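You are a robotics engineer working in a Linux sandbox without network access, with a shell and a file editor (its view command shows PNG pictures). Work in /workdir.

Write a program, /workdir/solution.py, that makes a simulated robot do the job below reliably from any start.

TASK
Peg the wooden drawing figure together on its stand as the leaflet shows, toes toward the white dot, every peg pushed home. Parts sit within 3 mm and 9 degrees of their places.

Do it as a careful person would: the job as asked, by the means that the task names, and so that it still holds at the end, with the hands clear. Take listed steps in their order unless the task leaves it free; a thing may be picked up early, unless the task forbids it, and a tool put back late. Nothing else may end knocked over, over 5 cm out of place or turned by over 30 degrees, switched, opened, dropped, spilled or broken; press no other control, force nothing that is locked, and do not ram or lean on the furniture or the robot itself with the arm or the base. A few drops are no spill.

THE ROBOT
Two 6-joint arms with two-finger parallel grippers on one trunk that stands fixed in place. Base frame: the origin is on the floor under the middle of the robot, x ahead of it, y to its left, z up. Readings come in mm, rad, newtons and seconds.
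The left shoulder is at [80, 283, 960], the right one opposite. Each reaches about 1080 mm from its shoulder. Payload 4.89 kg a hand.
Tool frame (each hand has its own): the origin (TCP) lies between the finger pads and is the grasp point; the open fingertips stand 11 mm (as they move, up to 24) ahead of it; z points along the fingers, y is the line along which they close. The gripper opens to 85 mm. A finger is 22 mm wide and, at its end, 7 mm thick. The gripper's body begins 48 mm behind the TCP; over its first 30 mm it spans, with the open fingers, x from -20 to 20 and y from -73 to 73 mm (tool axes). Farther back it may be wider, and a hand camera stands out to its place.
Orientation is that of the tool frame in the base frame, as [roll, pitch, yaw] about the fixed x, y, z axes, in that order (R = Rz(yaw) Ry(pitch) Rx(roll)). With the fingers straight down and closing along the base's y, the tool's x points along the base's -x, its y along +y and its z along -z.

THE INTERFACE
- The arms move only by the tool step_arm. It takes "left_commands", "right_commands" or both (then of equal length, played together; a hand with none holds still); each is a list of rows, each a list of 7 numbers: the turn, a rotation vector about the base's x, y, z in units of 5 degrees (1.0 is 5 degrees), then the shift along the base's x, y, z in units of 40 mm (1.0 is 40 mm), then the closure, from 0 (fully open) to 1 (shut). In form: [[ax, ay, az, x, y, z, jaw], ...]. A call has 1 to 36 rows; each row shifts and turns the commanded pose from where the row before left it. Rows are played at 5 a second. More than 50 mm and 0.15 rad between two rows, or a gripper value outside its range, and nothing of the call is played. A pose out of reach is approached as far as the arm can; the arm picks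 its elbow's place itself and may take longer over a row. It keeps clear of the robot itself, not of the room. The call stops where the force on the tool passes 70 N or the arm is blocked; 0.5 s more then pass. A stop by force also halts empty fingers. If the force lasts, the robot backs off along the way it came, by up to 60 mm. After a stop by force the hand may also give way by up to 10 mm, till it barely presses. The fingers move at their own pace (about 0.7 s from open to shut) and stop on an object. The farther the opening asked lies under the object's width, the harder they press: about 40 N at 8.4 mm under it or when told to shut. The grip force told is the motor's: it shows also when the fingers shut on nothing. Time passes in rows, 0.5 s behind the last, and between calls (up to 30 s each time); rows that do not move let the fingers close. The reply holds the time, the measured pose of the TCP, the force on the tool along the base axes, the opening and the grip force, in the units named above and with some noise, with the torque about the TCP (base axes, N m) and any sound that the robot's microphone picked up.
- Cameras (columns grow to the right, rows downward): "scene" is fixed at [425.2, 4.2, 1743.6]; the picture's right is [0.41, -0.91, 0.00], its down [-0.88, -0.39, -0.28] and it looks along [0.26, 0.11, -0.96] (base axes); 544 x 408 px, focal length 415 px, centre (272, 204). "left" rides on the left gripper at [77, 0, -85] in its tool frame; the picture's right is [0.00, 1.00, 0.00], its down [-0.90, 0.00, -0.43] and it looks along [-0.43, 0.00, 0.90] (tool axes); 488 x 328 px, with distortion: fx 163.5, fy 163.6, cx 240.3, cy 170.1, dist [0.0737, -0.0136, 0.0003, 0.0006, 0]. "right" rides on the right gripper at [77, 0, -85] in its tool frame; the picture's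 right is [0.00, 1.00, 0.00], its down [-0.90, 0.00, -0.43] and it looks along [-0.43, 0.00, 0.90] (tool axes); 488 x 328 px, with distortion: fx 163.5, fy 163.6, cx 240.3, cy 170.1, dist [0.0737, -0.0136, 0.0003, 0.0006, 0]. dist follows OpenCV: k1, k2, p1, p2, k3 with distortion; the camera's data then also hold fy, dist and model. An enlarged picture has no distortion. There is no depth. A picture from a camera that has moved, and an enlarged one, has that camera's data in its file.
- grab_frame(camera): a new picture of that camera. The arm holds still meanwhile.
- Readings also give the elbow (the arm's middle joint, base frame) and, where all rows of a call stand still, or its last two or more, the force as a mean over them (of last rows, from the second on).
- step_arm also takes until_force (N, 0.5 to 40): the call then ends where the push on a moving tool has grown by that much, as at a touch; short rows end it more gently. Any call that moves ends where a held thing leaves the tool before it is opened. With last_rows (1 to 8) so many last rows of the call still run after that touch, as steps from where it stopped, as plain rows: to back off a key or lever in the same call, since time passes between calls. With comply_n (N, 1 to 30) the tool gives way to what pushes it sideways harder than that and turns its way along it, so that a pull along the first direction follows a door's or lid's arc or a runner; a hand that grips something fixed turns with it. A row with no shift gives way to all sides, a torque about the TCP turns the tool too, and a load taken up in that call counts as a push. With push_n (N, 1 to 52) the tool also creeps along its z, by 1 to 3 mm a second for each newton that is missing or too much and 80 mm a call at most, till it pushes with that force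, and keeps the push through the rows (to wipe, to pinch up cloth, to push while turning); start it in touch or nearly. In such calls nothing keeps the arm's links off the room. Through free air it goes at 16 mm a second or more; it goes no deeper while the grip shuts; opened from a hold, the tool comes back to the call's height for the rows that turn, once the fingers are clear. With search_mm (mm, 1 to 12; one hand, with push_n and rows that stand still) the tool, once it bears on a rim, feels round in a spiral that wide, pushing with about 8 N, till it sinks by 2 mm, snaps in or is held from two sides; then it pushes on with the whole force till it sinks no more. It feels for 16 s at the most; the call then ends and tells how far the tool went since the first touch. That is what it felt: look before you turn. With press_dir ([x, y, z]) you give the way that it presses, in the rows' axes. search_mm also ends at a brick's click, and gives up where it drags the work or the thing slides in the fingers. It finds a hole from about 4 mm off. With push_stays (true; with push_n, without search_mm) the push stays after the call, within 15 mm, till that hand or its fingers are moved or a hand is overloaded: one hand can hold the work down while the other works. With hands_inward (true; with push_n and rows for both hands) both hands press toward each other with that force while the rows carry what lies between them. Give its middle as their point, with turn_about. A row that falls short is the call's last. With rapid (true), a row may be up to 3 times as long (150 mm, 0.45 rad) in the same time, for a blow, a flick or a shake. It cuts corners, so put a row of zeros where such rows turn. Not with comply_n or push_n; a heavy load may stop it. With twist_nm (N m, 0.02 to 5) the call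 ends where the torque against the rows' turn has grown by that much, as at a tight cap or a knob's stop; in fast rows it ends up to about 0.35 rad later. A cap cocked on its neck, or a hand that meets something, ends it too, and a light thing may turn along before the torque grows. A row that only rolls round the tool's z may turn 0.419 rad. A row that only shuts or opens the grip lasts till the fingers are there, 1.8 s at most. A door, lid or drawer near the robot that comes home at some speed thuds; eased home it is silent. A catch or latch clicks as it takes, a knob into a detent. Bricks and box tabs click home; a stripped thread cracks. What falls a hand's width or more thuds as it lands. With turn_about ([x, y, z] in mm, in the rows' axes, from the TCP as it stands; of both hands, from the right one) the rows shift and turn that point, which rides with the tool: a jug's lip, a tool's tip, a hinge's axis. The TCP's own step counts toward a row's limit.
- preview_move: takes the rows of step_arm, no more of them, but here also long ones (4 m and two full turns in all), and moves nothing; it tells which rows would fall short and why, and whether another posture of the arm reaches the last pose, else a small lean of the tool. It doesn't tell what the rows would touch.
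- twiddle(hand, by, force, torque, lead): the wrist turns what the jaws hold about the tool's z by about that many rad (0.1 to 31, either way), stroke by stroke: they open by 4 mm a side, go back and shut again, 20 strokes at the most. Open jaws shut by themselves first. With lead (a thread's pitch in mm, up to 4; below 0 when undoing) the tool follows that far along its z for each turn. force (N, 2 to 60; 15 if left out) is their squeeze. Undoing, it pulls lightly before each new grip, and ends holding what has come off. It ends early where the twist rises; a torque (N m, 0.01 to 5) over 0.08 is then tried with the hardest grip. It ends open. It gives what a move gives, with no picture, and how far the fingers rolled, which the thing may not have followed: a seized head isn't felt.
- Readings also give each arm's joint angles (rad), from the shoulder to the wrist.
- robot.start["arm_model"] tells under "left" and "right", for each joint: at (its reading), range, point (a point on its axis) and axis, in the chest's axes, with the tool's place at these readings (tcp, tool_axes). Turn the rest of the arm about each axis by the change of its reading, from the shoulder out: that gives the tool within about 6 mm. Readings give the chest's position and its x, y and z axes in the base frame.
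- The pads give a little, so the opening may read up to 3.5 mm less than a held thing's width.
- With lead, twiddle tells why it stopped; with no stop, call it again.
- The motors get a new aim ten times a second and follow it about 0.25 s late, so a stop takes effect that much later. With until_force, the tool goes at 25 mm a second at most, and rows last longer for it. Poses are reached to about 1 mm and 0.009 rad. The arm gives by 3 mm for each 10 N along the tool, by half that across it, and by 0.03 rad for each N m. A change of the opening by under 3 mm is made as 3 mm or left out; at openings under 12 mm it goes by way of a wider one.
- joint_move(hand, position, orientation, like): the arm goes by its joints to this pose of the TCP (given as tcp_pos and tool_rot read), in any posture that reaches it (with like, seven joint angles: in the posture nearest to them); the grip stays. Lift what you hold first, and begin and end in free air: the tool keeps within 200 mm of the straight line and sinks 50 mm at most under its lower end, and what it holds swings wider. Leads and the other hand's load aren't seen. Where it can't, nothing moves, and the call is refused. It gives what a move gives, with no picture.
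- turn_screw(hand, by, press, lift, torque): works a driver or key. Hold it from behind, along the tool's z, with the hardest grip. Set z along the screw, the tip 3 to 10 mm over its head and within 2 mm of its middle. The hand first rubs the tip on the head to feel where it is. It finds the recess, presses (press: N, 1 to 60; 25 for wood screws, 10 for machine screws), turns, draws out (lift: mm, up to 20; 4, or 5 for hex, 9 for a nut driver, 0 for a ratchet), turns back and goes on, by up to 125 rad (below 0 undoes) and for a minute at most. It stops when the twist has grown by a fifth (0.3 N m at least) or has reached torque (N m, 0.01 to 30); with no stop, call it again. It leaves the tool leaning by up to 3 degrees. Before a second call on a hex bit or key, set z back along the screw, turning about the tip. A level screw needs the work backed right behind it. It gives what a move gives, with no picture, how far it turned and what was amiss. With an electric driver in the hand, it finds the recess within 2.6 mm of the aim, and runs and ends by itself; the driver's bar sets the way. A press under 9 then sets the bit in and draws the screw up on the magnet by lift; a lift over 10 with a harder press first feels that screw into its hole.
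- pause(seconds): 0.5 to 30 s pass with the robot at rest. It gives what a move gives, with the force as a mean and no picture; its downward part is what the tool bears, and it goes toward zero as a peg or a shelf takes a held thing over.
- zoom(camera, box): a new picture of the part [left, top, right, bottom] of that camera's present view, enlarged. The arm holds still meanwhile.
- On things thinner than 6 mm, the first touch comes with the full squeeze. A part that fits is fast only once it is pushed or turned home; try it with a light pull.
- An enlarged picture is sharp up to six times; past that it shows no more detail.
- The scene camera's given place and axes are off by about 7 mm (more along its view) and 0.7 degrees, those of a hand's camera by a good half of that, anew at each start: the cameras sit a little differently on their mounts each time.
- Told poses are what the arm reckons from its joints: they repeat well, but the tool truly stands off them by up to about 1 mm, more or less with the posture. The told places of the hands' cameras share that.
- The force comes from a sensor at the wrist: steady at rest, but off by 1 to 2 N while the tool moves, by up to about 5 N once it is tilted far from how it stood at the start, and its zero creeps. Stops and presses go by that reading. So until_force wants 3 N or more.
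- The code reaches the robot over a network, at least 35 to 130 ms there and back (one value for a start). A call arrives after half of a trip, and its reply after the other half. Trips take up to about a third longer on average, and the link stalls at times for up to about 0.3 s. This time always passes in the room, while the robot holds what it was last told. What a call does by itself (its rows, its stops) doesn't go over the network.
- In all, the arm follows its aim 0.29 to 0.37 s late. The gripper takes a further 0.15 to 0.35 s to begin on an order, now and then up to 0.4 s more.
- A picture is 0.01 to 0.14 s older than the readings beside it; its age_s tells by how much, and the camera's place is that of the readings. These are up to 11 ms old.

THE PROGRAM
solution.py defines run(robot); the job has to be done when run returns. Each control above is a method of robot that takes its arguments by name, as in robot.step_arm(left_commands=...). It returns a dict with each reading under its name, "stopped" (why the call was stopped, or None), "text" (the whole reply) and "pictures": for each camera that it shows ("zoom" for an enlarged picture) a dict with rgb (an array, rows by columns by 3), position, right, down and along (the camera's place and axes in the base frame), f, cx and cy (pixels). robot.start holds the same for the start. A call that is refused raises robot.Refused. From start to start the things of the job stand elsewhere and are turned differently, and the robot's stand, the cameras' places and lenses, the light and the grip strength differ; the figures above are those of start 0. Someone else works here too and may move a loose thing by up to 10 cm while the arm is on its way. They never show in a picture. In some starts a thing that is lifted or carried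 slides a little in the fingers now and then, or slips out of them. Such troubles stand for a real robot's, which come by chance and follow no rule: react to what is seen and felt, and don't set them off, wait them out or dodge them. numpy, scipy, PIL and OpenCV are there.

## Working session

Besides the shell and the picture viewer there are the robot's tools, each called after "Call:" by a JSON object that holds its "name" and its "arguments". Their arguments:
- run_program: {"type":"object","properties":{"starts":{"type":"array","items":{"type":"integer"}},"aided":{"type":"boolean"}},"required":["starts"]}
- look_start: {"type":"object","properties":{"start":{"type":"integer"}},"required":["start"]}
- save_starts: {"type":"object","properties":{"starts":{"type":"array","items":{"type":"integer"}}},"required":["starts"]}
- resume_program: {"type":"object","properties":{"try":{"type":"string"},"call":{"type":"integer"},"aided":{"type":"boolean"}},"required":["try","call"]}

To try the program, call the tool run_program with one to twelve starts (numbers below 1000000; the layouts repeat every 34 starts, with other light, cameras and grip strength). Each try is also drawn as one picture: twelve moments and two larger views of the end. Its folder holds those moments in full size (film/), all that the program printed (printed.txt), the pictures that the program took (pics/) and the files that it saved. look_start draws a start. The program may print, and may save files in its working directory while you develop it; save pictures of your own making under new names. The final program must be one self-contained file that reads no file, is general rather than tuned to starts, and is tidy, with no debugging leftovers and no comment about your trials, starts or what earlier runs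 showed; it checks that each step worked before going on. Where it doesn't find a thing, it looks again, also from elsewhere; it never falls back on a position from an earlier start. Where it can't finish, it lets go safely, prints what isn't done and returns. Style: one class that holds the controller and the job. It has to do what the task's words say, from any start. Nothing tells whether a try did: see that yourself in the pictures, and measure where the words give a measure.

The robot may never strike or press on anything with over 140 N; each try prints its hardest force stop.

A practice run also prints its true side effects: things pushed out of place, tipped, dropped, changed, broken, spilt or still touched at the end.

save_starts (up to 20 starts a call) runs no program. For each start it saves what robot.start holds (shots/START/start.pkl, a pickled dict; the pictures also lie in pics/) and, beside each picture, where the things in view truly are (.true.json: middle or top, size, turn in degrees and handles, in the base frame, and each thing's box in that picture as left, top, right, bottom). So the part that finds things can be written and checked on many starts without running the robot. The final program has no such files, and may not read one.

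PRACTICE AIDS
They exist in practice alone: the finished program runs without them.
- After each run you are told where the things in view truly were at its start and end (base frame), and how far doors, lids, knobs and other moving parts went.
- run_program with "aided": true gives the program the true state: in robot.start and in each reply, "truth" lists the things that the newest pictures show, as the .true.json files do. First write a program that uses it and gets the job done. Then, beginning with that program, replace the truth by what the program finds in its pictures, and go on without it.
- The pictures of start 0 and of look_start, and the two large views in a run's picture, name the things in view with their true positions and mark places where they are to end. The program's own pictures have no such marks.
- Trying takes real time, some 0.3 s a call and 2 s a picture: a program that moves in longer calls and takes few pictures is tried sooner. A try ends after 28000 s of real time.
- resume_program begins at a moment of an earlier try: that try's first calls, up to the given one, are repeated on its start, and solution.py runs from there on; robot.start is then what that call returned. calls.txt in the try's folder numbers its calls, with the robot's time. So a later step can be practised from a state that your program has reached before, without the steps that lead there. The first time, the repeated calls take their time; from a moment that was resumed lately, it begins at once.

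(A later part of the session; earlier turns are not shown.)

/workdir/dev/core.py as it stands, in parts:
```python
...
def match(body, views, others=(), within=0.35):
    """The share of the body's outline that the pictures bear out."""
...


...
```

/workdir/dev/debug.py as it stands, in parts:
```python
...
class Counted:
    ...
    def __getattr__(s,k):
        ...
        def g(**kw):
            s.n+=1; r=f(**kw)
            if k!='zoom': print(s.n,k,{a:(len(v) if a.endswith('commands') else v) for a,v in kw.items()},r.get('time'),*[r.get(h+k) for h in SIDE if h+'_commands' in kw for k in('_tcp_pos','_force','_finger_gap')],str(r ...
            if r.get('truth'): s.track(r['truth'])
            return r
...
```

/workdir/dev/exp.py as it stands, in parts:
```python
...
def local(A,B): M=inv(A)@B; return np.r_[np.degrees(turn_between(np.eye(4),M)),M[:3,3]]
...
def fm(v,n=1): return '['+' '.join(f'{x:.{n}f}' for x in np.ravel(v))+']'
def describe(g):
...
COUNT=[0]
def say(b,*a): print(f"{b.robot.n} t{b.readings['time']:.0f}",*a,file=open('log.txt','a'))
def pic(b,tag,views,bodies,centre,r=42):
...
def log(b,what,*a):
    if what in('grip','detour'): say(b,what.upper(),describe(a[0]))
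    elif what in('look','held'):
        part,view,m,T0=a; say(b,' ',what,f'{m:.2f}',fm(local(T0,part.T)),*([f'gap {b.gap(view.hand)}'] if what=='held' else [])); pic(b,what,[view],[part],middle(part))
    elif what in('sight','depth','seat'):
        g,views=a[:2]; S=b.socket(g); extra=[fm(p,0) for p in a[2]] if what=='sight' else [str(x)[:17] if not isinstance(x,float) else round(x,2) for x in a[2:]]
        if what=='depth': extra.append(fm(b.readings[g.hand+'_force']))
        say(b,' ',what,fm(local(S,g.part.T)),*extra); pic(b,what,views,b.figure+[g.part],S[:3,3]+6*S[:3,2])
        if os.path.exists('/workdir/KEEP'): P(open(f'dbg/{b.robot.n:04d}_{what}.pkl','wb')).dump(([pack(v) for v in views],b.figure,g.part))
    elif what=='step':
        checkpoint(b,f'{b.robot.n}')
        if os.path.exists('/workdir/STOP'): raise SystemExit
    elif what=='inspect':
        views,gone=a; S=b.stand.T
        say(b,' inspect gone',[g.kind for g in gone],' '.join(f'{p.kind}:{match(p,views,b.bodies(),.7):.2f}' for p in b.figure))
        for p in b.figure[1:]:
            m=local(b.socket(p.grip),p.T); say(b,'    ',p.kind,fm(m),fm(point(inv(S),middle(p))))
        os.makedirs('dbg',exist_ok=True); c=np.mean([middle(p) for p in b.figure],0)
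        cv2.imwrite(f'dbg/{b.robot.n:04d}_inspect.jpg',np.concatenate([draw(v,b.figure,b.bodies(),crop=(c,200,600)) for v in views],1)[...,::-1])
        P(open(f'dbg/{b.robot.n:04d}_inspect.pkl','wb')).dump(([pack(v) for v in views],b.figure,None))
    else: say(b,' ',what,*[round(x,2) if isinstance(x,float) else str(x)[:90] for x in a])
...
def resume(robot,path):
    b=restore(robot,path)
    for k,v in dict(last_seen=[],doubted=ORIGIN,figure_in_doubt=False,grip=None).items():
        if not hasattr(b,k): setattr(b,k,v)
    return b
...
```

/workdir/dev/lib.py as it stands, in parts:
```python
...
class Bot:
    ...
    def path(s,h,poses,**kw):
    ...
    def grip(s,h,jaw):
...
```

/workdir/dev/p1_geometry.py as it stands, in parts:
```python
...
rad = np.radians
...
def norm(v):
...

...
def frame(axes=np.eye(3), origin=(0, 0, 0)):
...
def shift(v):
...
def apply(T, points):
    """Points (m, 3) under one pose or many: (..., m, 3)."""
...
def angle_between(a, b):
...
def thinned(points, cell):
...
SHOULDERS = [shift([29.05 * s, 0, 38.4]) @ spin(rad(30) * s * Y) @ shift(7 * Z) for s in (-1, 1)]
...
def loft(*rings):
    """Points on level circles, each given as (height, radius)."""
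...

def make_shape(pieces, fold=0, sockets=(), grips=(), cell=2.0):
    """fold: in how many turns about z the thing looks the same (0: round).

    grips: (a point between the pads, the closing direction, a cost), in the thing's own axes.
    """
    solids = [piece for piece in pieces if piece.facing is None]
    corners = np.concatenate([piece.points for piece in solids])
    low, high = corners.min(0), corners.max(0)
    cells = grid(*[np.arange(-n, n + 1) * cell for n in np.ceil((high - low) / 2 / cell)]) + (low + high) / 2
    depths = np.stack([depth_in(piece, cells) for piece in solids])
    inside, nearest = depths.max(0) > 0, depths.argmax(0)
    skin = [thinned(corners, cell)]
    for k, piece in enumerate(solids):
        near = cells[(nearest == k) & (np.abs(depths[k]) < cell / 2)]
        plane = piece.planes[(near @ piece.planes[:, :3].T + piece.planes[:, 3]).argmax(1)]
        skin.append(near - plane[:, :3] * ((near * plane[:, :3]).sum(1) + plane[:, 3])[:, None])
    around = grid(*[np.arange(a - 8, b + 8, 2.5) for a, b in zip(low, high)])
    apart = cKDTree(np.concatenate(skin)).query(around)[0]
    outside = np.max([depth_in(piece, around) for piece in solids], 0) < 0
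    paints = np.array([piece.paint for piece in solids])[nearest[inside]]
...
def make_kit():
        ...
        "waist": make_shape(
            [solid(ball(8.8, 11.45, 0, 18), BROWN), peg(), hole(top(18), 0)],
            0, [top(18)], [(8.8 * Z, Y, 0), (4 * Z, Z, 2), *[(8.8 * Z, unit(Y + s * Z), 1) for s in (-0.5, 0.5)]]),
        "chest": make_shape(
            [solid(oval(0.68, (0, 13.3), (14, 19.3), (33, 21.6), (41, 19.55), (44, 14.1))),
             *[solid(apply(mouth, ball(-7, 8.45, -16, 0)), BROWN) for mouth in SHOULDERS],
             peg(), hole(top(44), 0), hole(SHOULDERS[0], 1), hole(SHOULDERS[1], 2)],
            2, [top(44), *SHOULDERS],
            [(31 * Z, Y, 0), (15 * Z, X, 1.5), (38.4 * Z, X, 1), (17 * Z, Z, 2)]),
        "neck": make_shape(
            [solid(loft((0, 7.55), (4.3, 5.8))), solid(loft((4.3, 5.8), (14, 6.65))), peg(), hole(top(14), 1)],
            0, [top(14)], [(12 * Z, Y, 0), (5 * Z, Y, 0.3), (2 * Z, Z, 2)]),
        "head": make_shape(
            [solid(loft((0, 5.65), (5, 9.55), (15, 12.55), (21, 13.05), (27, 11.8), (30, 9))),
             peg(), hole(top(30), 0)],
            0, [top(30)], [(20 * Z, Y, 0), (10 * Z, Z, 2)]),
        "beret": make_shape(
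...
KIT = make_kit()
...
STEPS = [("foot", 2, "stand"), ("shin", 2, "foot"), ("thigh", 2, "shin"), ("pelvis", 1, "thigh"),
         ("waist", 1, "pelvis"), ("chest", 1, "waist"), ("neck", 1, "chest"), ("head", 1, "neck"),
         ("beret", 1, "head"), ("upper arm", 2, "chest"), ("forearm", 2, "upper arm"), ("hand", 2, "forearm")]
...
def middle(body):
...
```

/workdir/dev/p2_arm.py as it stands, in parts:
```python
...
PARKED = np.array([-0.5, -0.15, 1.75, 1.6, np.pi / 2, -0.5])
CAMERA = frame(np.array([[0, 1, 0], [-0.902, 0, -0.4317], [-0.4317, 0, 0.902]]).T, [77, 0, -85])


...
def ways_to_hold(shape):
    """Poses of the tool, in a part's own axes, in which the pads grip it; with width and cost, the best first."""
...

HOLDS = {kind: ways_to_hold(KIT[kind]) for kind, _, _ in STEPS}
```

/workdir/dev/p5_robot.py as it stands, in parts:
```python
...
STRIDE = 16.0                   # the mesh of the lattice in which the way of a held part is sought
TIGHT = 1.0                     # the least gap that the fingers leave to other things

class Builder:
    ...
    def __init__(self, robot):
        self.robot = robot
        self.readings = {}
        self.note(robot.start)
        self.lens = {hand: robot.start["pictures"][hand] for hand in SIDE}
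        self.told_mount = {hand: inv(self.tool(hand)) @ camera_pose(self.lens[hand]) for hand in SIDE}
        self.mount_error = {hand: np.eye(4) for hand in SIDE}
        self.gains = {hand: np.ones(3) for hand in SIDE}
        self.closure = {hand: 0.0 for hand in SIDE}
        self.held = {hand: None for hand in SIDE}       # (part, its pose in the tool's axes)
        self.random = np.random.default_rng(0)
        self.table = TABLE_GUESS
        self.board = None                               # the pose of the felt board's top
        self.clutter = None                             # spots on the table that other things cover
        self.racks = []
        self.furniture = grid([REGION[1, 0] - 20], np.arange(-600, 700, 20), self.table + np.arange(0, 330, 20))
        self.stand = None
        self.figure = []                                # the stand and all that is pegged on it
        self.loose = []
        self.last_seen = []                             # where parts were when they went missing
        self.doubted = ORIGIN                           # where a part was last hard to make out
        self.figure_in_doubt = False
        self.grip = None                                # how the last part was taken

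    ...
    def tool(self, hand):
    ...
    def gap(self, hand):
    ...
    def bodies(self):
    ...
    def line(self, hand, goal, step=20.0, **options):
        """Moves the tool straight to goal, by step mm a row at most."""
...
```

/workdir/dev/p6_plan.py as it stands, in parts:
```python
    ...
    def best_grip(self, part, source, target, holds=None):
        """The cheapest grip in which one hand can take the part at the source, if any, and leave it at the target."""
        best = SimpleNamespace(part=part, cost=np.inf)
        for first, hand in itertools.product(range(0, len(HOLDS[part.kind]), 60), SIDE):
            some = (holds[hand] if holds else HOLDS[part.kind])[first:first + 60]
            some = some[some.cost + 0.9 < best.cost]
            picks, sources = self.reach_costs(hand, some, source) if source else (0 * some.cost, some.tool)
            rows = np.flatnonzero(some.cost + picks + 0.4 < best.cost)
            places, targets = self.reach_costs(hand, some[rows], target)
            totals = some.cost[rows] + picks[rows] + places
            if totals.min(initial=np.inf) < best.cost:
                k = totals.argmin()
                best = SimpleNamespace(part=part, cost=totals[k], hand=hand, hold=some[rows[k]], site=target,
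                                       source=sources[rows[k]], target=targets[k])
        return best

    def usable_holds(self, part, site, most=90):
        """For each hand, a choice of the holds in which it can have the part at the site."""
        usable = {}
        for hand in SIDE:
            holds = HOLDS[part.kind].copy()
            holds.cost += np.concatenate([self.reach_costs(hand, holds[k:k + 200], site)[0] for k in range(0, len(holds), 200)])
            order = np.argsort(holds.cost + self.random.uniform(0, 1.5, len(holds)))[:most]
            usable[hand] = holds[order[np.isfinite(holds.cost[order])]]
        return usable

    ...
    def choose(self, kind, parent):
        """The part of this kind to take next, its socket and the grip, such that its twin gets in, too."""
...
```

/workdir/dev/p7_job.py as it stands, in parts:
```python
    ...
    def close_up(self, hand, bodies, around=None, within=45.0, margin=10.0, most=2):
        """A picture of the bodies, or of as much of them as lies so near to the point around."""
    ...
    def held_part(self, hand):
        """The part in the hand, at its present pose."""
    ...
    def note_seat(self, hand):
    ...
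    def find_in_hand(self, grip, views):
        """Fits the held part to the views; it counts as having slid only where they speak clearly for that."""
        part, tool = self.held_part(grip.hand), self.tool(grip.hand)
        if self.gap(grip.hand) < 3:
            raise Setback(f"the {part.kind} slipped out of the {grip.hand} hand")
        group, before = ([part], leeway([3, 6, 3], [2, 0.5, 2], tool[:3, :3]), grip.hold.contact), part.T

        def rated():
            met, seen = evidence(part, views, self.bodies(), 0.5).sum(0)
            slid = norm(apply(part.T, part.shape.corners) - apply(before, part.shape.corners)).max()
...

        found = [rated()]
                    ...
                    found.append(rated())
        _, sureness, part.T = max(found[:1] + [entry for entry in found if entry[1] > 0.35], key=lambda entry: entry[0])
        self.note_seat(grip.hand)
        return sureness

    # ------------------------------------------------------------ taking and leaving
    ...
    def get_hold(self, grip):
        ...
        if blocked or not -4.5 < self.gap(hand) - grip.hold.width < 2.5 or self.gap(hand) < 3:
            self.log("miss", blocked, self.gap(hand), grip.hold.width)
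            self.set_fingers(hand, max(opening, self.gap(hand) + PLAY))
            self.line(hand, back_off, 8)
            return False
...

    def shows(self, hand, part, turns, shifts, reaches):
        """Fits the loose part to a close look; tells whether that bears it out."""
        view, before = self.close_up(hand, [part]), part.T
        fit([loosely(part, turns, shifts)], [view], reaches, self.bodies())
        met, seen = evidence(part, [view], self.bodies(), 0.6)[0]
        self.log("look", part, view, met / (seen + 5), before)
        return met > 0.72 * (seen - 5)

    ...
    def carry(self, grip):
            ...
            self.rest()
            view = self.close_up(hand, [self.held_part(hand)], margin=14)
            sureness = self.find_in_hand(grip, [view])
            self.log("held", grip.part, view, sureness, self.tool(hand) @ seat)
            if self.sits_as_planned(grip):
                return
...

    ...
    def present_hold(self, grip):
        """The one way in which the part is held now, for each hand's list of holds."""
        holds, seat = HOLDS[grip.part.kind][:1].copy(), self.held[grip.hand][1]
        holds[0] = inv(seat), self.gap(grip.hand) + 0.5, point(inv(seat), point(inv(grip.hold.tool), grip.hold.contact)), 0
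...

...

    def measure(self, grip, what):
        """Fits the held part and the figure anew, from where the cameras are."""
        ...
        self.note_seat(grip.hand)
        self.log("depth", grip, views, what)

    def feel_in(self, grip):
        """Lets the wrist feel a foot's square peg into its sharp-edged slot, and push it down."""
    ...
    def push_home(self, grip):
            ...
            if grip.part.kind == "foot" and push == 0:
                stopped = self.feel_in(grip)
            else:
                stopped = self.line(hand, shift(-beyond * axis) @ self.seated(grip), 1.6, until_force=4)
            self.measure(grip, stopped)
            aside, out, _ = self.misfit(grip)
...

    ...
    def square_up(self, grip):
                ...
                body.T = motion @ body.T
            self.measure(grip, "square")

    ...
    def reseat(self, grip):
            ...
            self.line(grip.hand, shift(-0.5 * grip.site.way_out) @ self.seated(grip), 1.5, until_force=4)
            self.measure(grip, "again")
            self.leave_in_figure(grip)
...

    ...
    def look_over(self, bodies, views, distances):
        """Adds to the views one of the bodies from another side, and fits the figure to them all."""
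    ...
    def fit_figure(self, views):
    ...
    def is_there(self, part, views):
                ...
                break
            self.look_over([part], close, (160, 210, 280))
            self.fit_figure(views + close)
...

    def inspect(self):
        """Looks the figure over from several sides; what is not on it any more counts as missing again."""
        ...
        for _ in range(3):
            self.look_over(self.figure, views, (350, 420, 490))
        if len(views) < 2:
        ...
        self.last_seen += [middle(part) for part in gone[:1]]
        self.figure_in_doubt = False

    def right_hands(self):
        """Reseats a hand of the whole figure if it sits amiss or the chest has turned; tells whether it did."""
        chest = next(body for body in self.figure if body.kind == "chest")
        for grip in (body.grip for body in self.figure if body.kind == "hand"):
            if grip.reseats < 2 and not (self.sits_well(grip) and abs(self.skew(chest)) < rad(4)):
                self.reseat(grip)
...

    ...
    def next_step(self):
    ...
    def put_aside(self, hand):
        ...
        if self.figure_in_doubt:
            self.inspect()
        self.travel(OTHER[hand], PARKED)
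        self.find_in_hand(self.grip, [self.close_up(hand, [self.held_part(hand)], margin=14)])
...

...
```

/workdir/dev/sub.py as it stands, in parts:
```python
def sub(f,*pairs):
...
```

```bash
cd /workdir; cat dev/p4_survey.py; cat dev/sub.py dev/build.sh
```

```text
# ---------------------------------------------------------------- finding loose parts

TABLE_GUESS = 730.0                             # only to aim the first pictures; it is measured then
REGION = np.array([[560.0, -560.0], [1040.0, 620.0]])   # the part of the table that the arms can work on
AROUND_BOARD = np.array([[-205, -500], [215, 430]])     # where parts are looked for, from the board's middle
FIELD = np.array([1.32, 0.9])                   # tangents of half a hand camera's field of view
# Azimuth and elevation of the camera from the stand, its distance, and the roll of the wrist.
CALIBRATION_VIEWS = [(180, 75, 240, 0), (150, 75, 370, -70), (100, 50, 250, -130), (200, 45, 250, -150),
                     (150, 45, 240, -50), (110, 50, 250, 30), (180, 70, 240, 90), (215, 50, 250, 60)]
# Where the camera goes for a survey: x, y from the stand, and height over the table.
STATIONS = np.array([(540, 0, 270), (540, 240, 270), (560, 460, 270), (700, 330, 300), (880, 440, 270),
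                     (880, 160, 270), (720, 0, 300), (880, -160, 270), (880, -480, 270), (700, -340, 300),
                     (560, -490, 270), (540, -240, 270)], float)
CELL = 2.0                                      # size of the cells in which space is carved
SPREAD = grid(*[(-2.5, 0, 2.5)] * 3)
FAINT = 0.4                                     # the least fill at which a part is looked for
LEAFLET = np.arange(0, 290, 8)[:, None] * [0.55, 0, 1]      # up the leaflet's easel, from its foot
Setback = RuntimeError


def layer(view, image):
    """A picture of half the size with what is free to see, as a weight, in one more channel."""
    image = np.dstack([image * view.free[..., None], view.free]).astype(np.float32)
    small = (255 * cv2.pyrDown(image)).astype(np.uint8)
    return SimpleNamespace(T=view.T, f=view.f / 2, centre=view.centre / 2, image=small)


def mean_plan(layers, region, height):
    """The mean of the layers on a level plane, where enough of them show it."""
    size = ((region[1] - region[0]) / CELL).astype(int)
    total = sum(plan_of(one, one.image, region[0], size, height, CELL).astype(np.float32) for one in layers) / 255
    return total[..., :-1] / np.maximum(total[..., -1:], 2.5)


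def opened(mask, width):
    return cv2.morphologyEx(mask.astype(np.uint8), cv2.MORPH_OPEN, np.ones((int(width / CELL) | 1,) * 2)) > 0


def find_board(views, region, table):
    """The pose of the felt board's top, found by the racks on it, and these racks."""
    height = table + BOARD_HEIGHT
    plan = mean_plan([layer(view, looks_like(view.image, MAHOGANY)[..., None]) for view in views],
                     region, height + RACK_HEIGHT)[..., 0]
    plan = cv2.blur(plan, (5, 5)) - 0.4
    tops = (RACK_PLACES[:, None] + grid(np.linspace(-18, 18, 5), np.linspace(-103, 103, 24), [0])).reshape(-1, 3)
    best = (0, None)
    for turn in spin(rad(np.arange(-20, 21))[:, None] * Z):
        kernel = np.zeros((401, 401), np.float32)
        kernel[tuple((apply(turn, tops)[:, :2] / CELL + 200.5).astype(int).T)] = 1 / len(tops)
        score = cv2.filter2D(plan, -1, kernel, borderType=cv2.BORDER_CONSTANT)
        if score.max() > best[0]:
            place = region[0] + CELL * np.array(np.unravel_index(score.argmax(), score.shape))
            best = (score.max(), shift(np.append(place, height)) @ turn)
    if best[0] < 0.2:
        raise Setback("the board was not found")
    racks = [thing("rack", best[1] @ shift(place)) for place in RACK_PLACES]
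    fit([(racks, leeway([0.01, 0.01, 2], [4, 4, 0.1]), -RACK_PLACES[0])], views, (4, 2, 1))
    return racks[0].T @ shift(-RACK_PLACES[0]), racks


def on_board(board, points, margin=0.0):
    return (np.abs((points - board[:3, 3]) @ board[:3, :2]) < BOARD + margin).all(-1)


def ground(board, stand, points, margin=0.0):
    """The height of the table, the board, the rack or the stand that lies under each point."""
    local = (points - board[:3, 3]) @ board[:3, :2]
    on_rack = (np.abs(local[..., None, :] - RACK_PLACES[:, :2]) < KIT["rack"].corners[:, :2].max(0) + margin).all(-1)
    on_stand = norm(points[..., :2] - stand.T[:2, 3]) < stand.shape.corners[:, 0].max() + margin
    return board[2, 3] + np.select([on_stand, on_rack.any(-1), on_board(board, points, margin)],
                                   [STAND_HEIGHT, RACK_HEIGHT, 0], -BOARD_HEIGHT)


def find_clutter(views, board):
    """Points on what else stands round the board (the leaflet behind it, heaps beside it), and what they cover."""
    table = board[2, 3] - BOARD_HEIGHT
    region = board[:2, 3] + np.array([[-BOARD[0], -BOARD[1] - 150], [BOARD[0] + 170, BOARD[1] + 200]])
    layers = []
    for view in views:
        redness, yellowness = tints(view.image)
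        layers.append(layer(view, np.dstack([((yellowness < 0.17) | (yellowness > 0.55)) & (redness > -0.12)])))
    spots = grid(*[low + CELL * np.arange(int((high - low) / CELL)) for low, high in region.T], [table])
    odd = mean_plan(layers, region, table)[..., 0] > 0.5
    odd = opened(odd & ~on_board(board, spots, 4).reshape(odd.shape), 30)
    spots[:, 2] += np.minimum(10 + CELL * ndimage.distance_transform_edt(odd).ravel(), 80)
    spots = spots[odd.ravel()]
    behind = (spots - board[:3, 3]) @ board[:3, :2]
    behind = (behind[:, 0] > BOARD[0]) & (np.abs(behind[:, 1]) < BOARD[1] - 30)
    foot = spots[behind][np.unique(spots[behind, 1] // 6, return_index=True)[1]] * [1, 1, 0] + [-3, 0, table]
    heaps = thinned(spots[~behind], 7)
    return np.r_[(foot[:, None] + LEAFLET).reshape(-1, 3), heaps, (heaps + heaps * [1, 1, 0] + table * Z) / 2], thinned(spots, 9)


def foreground(view, board):
    """How much each pixel looks like a part's light wood, brown wood or red felt, as a layer.

    The bare table has the colour of the light wood; it is told by being a wide area with no edge in it.
    """
    maps = np.dstack([looks_like(view.image, paint) for paint in (LIGHT, BROWN, RED)])
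    scale = view.f / 1.1 / (view.T[2, 3] - board[2, 3])
    logs = cv2.GaussianBlur(np.log(view.image + np.float32(10)), (0, 0), 0.6 + 0.5 * scale)
    steep = np.hypot(*[cv2.Sobel(logs, -1, k, 1 - k) for k in (0, 1)]).max(2) / 8 * scale
    inland = cv2.distanceTransform(((steep < 0.035) & (maps.max(2) > 0.1)).astype(np.uint8), cv2.DIST_L2, 3)
    rim = project(view, apply(board, grid(*[np.linspace(3 - half, half - 3, 30) for half in BOARD], [0])))
    cv2.fillConvexPoly(inland, cv2.convexHull(rim.clip(-2e4, 2e4).astype(np.int32)), 0)
    _, labels, sizes, _ = cv2.connectedComponentsWithStats((inland > 2.5 * scale).astype(np.uint8))
    wide = (sizes[:, 4] > 2500 * scale ** 2)[labels] & (labels > 0)
    maps *= (cv2.distanceTransform((~wide).astype(np.uint8), cv2.DIST_L2, 3) > 4.5 * scale)[..., None]
    return layer(view, maps)


def carve(views, region, board):
    """For each cell over the region and each paint of the parts, how sure it is to be filled: 0 to 255."""
    layers = [foreground(view, board) for view in views]
    slices = []
    for height in board[2, 3] - BOARD_HEIGHT + np.arange(0, 96, CELL):
        paints = mean_plan(layers, region, height)
        filled = paints.sum(-1, keepdims=True)
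        slices.append((255 * ramp(filled, 0.5, 0.85) * ramp(paints, 0.1, 0.4)).astype(np.uint8))
    return SimpleNamespace(cells=np.stack(slices, 2), origin=np.append(region[0], board[2, 3] - BOARD_HEIGHT))


def cell_index(space, points):
    return tuple(np.moveaxis(((points - space.origin) / CELL + 0.5).astype(int).clip(
        0, np.array(space.cells.shape[:3]) - 1), -1, 0))


def probes(shape):
    """Points in the shape and round it, the paints that they ask for, and the weights of finding these."""
    inner, outer = slice(None, None, len(shape.core) // 90 | 1), shape.halo[::len(shape.halo) // 50 | 1]
    count = len(shape.core[inner])
    return (np.r_[shape.core[inner], outer], np.r_[shape.paints[inner], [np.bincount(shape.paints).argmax()] * len(outer)],
            np.r_[np.full(count, 1 / count), np.full(len(outer), -0.6 / len(outer))].astype(np.float32) / 255)


def fill(space, shape, poses):
    """How well the shape fills the carved space at each pose, with nothing round it: up to 1."""
    points, paints, weights = probes(shape)
    return space.cells[cell_index(space, apply(poses, points)) + (paints,)] @ weights


def proposals(space, kinds, board, stand, region):
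    """Parts at rest that would fit into the carved space."""
    columns = np.argwhere(space.cells.max((2, 3)) > 128)
    spots = np.c_[space.origin[:2] + CELL * columns, np.zeros(len(columns))]
    spots = spots[((spots[:, :2] > region[0]) & (spots[:, :2] < region[1])).all(1)]
    spots[:, 2] = ground(board, stand, spots)
    raised = spots[:, 2] > board[2, 3] + 1
    strides, found = np.array(space.cells.strides[:3]), []
    for shape, kind in ((KIT[kind], kind) for kind in kinds):
        points, paints, weights = probes(shape)
        leaning = [point(spin(lean * unit(cross(up, Z))), up) for up in shape.rests for lean in (-0.25, 0.25)
                   if abs(up[2]) < 0.3 and shape.radius > 24]
        for way, up in enumerate(shape.rests + leaning):
            lying = swing(up, Z) @ shift(-shape.centre)
            lying = shift(-apply(lying, shape.corners)[:, 2].min() * Z) @ lying
            places = np.r_[spots, spots[raised] - (PEG if up[2] > 0.99 else RACK_HEIGHT) * Z]
            places = places[space.cells[cell_index(space, places + point(lying, shape.centre))].max(-1) > 128]
            count = 1 if shape.fold == 0 and abs(up[2]) > 0.99 else int(np.clip(shape.radius, 18, 40))
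            full = np.pi if shape.fold == 2 and abs(up[2]) > 0.99 else 2 * np.pi
            turns = spin(np.linspace(0, full, count, endpoint=False)[:, None] * Z) @ lying
            starts = np.stack(cell_index(space, places), 1) @ strides
            offsets = np.round(apply(turns, points) / CELL).astype(int) @ strides + paints
            fills = np.stack([space.cells.take(starts[:, None] + row, mode="clip") @ weights for row in offsets], 1)
            tree = cKDTree(places)
            for _ in range(80):
                if fills.max(initial=0) < FAINT:
                    break
                place, turn = np.unravel_index(fills.argmax(), fills.shape)
                found.append(thing(kind, shift(places[place]) @ turns[turn]))
                found[-1].way = (kind, way)
                alike = (turn + np.arange(-(count // 10), count // 10 + 1)) % count
                fills[np.ix_(tree.query_ball_point(places[place], 10), alike)] = 0
    return found


def settle(space, part, random):
    """Shakes the part's pose into the carved space."""
    for size in (1, 1, 0.7, 0.5, 0.3):
        twists = random.normal(0, size, (80, 6)) * np.repeat([3 / part.shape.radius, 1.5], 3)
        fills = fill(space, part.shape, nudged(part.T, twists, middle(part)))
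        part.T = nudged(part.T, twists[np.argsort(fills)[-10:]].mean(0), middle(part))


def nearest_views(views, p, count):
    showing = [view for view in views if sample(view.free, project(view, p[None])[None])[0, 0] > 0.5]
    return sorted(showing, key=lambda view: norm(view.T[:3, 3] - p) ** 2 / (view.T[2, 3] - p[2]) / view.f)[:count]


def best_rival(rivals, views, others):
    """Of several guesses at one place, the one that the views bear out best, fitted to them; or None."""
    for keep, count, reaches in ((6, 4, (3, 2)), (1, 7, (2, 1.5, 1))):
        for part in rivals:
            fit([loosely(part, 15, 5)], views[:count], reaches, others)
            met, length = evidence(part, views[:count], others, 0.6).sum(0)
            part.match, part.score = met / (length + 5), met - 1.2 * (length - met)
        rivals = sorted((part for part in rivals if part.match > 0.3), key=lambda part: -part.score)[:keep]
    return rivals[0] if rivals and rivals[0].match > 0.5 else None


def find_parts(views, region, wanted, known, board, clutter, random):
    """The wanted kinds of part (a list with repeats) that the views show in the region.

    known: the things whose places are known, the stand first.
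    """
    space, found = carve(views, region + [[-40], [40]], board), []

    def explain(body):
        space.cells[cell_index(space, (apply(body.T, body.shape.core)[:, None] + SPREAD).reshape(-1, 3))] = 0

    def worth(part):
        return (fill(space, part.shape, part.T) - FAINT + 0.05) * part.shape.volume ** 0.25

    def missing():
        sure = [part.kind for part in found if part.match > 0.6]
        return [kind for kind in sorted(set(wanted)) if sure.count(kind) < wanted.count(kind)]

    for body in known:
        if body.kind != "rack":
            explain(body)
    space.cells[cell_index(space, (clutter[:, None] + 2 * grid(*[range(-6, 7)] * 2, [0])).reshape(-1, 3))[:2]] = 0
    for _ in range(3):
        options, before, misses = proposals(space, missing(), board, known[0], region), len(found), 0
        centres, worths = np.reshape([middle(part) for part in options], (-1, 3)), np.array([*map(worth, options)])
        while misses < 14:
            needed = worths * np.isin([part.kind for part in options], missing())
            if not (needed > 0).any():
                break
            centre = centres[needed.argmax()]
            near = np.flatnonzero((norm(centres - centre) < 12) & (worths > 0.35 * needed.max()))
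            rivals = [options[k] for k in near[np.argsort(-worths[near])]]
            ranks = [sum(one.way == part.way for one in rivals[:k]) for k, part in enumerate(rivals)]
            rivals = [rivals[k] for k in np.argsort(ranks, kind="stable")[:36]]
            worths[near] = 0
            for part in rivals[:3]:
                rivals.append(thing(part.kind, part.T))
                settle(space, rivals[-1], random)
            part = best_rival(rivals, nearest_views(views, centre, 7), known + found)
            if part is None:
                misses += 1
                continue
            found.append(part)
            explain(part)
            for k in np.flatnonzero((norm(centres - centre) < 80) & (worths > 0)):
                worths[k] = worth(options[k])
        if len(found) == before:
            break
    return [part for kind in sorted(set(wanted)) for part in sorted(
        (part for part in found if part.kind == kind), key=lambda part: -part.match)[:wanted.count(kind)]]


def sub(f,*pairs):
    s=open(f).read()
    for a,b in pairs:
        assert s.count(a)==1,(f,a,s.count(a)); s=s.replace(a,b)
    open(f,'w').write(s)
def between(f,a,b,new):
    s=open(f).read(); assert s.count(a)==1,(f,a,s.count(a)); i=s.index(a); j=s.index(b,i) if b else len(s)
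    open(f,'w').write(s[:i]+new+s[j:])
cd /workdir/dev; cat p[1-9]_*.py > core.py
```

```bash
cd /workdir/dev; cat > /tmp/e1.py <<'E'
import sys; sys.path.insert(0,'/workdir/dev')
from sub import *
sub('p1_geometry.py',
('def make_shape(pieces, fold=0, sockets=(), grips=(), cell=2.0):','def make_shape(pieces, fold=0, sockets=(), grips=(), rims=(), cell=2.0):'),
('''    grips: (a point between the pads, the closing direction, a cost), in the thing's own axes.
''','''    grips: (a point between the pads, the closing direction, a cost), in the thing's own axes.
    rims: more points, beyond the pieces, that the fingers have to reckon with.
'''),
('skin = [thinned(corners, cell)]','skin = [thinned(corners, cell), *rims]'),
('''            [(31 * Z, Y, 0), (15 * Z, X, 1.5), (38.4 * Z, X, 1), (17 * Z, Z, 2)]),''',
'''            [(31 * Z, Y, 0), (15 * Z, X, 1.5), (40 * Z, X, 1), (17 * Z, Z, 2)],
            [apply(mouth, loft((0, 7.9))) for mouth in SHOULDERS]),'''))
sub('p2_arm.py',
('CAMERA = frame(np.array([[0, 1, 0], [-0.902, 0, -0.4317], [-0.4317, 0, 0.902]]).T, [77, 0, -85])\n',''),
('''

HOLDS = {kind: ways_to_hold(KIT[kind]) for kind, _, _ in STEPS}
''',''))
sub('p5_robot.py',
('''        self.random = np.random.default_rng(0)
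''','''        self.holds = {kind: ways_to_hold(KIT[kind]) for kind, _, _ in STEPS}
        self.random = np.random.default_rng(0)
'''))
sub('p6_plan.py',
('len(HOLDS[part.kind])','len(self.holds[part.kind])'),('else HOLDS[part.kind])','else self.holds[part.kind])'),
('holds = HOLDS[part.kind].copy()','holds = self.holds[part.kind].copy()'),
('''    def usable_holds(self''','''    def distrust(self, grip):
        """Makes the holds that are like a failed one dearer, so that the next try differs."""
        holds = self.holds[grip.part.kind].copy()
        alike = angle_between(holds.tool[:, :3, 2], grip.hold.tool[:3, 2]) < rad(20)
        holds.cost += 1.5 * (alike & (norm(holds.tool[:, :3, 3] - grip.hold.tool[:3, 3]) < 6))
        self.holds[grip.part.kind] = holds[np.argsort(holds.cost)]

    def usable_holds(self'''))
sub('p7_job.py',
('HOLDS[grip.part.kind][:1]','self.holds[grip.part.kind][:1]'),
('''            self.log("miss", blocked, self.gap(hand), grip.hold.width)
''','''            self.log("miss", blocked, self.gap(hand), grip.hold.width)
            self.distrust(grip)
'''),
('''        _, sureness, part.T = max(found[:1] + [entry for entry in found if entry[1] > 0.35], key=lambda entry: entry[0])
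        self.note_seat(grip.hand)
        return sureness
''','''        part.T = max(found[:1] + [entry for entry in found if entry[1] > 0.35], key=lambda entry: entry[0])[2]
        self.note_seat(grip.hand)
        self.log("held", grip, views, before)
'''),
('''        view, before = self.close_up(hand, [part]), part.T
''','''        view = self.close_up(hand, [part])
        self.log("before", part)
'''),
('self.log("look", part, view, met / (seen + 5), before)','self.log("look", part, view, met / (seen + 5))'),
('''            view = self.close_up(hand, [self.held_part(hand)], margin=14)
            sureness = self.find_in_hand(grip, [view])
            self.log("held", grip.part, view, sureness, self.tool(hand) @ seat)
''','''            self.find_in_hand(grip, [self.close_up(hand, [self.held_part(hand)], margin=14)])
'''),
('def measure(self, grip, what):','def measure(self, grip):'),
('self.log("depth", grip, views, what)','self.log("depth", grip, views)'),
('stopped = self.feel_in(grip)','self.feel_in(grip)'),
('stopped = self.line(hand, shift(-beyond','self.line(hand, shift(-beyond'),
('self.measure(grip, stopped)','self.measure(grip)'),
('self.measure(grip, "square")','self.measure(grip)'),('self.measure(grip, "again")','self.measure(grip)'),
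('''        self.figure_in_doubt = False

    def right_hands(self):''','''        self.figure_in_doubt = False
        return views

    def right_hands(self, views):'''),
('''        for grip in (body.grip for body in self.figure if body.kind == "hand"):
''','''        for grip in [body.grip for body in self.figure if body.kind == "hand"]:
            close = []
            for _ in range(2):
                self.look_over([grip.part], close, CLOSE)
            self.fit_figure(views + close)
            self.log("seat", grip, close, match(grip.part, close, self.bodies(), 0.5))
'''),
('self.look_over([part], close, (160, 210, 280))','self.look_over([part], close, CLOSE)'),
('self.look_over(self.figure, views, (350, 420, 490))','self.look_over(self.figure, views, FAR)'),
('''            self.inspect()
            return self.next_step() is None and not self.right_hands()''','''            views = self.inspect()
            return self.next_step() is None and not self.right_hands(views)'''))
sub('p5_robot.py',('''TIGHT = 1.0 ''','''CLOSE = (160, 210, 280)         # from how far one part of the figure is looked at
FAR = (350, 420, 490)           # and the whole figure
TIGHT = 1.0 '''))
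sub('exp.py',
('''    elif what in('look','held'):
        part,view,m,T0=a; say(b,' ',what,f'{m:.2f}',fm(local(T0,part.T)),*([f'gap {b.gap(view.hand)}'] if what=='held' else [])); pic(b,what,[view],[part],middle(part))
''','''    elif what=='before': COUNT[0]=a[0].T
    elif what=='look':
        part,view,m=a; say(b,' ',what,f'{m:.2f}',fm(local(COUNT[0],part.T))); pic(b,what,[view],[part],middle(part))
    elif what=='held':
        g,views,T0=a; part=g.part
        if len(views)==1 or norm(local(T0,part.T))>4: say(b,' ',what,f'{match(part,views,b.bodies(),.5):.2f}',fm(local(T0,part.T)),f'gap {b.gap(g.hand)}'); pic(b,what,views,[part],middle(part))
'''),
('''dict(last_seen=[],''','''dict(holds={kind: ways_to_hold(KIT[kind]) for kind, _, _ in STEPS},last_seen=[],'''))
sub('debug.py',("for k in('_tcp_pos','_force','_finger_gap')]","for k in('_tcp_pos','_force','_finger_gap','_tool_rot')]"))
E
python /tmp/e1.py && sh build.sh && cat > t_chest.py <<'E'
from exp import *
H=ways_to_hold(KIT['chest']); W=H[H.width>70]
print(len(H),len(W),np.unique(W.width.round(1)))
for run,ck in (('024_start2','624'),('024_start10','607'),('024_start0','726')):
    b=resume(None,f'../runs/{run}/ck_{ck}.pkl')
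    t=time.time(); g=b.choose('chest','waist'); print(describe(g),round(time.time()-t,1))
    for _ in range(3):
        if np.isfinite(g.cost):
            b.distrust(g); g=b.choose('chest','waist'); print('   ',describe(g))
E
python t_chest.py
```

```text
1128 486 [78.8]
chest at[836 -158 753] t76>0 r60/w79/d5/x-7=3.8 0.2
    chest at[836 -158 753] t76>0 r60/w79/d5/x-7=5.3
    chest at[836 -158 753] t76>0 r68/w40/d6/x-9=5.7
    chest at[836 -158 753] t76>0 r60/w79/d5/x-7=6.8
chest at[744 -41 751] t81>0 l53/w79/d5/x7=4.3 0.3
    chest at[744 -41 751] t81>0 l60/w79/d3/x0=4.9
    chest at[744 -41 751] t81>0 r68/w40/d6/x9=5.8
    chest at[744 -41 751] t81>0 l53/w79/d5/x-7=5.8Traceback (most recent call last):
  File "/workdir/dev/t_chest.py", line 6, in <module>
    t=time.time(); g=b.choose('chest','waist'); print(describe(g),round(time.time()-t,1))
                     ~~~~~~~~^^^^^^^^^^^^^^^^^
  File "/workdir/dev/core.py", line 1588, in choose
    return min(options)[2]
           ~~~^^^^^^^^^
ValueError: min() iterable argument is empty
```

```bash
cd /workdir; cat solution.py; df -h /workdir | tail -1; du -sh runs; free -m
```

```text
import sys; sys.path.insert(0,'/workdir/dev')
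from exp import *
def run(robot):
    fresh(robot).work()
/dev/vda        252G   22G   60G  27% /
21G	runs
               total        used        free      shared  buff/cache   available
Mem:            3984         415        3291          13         545        3569
Swap:              0           0           0
```

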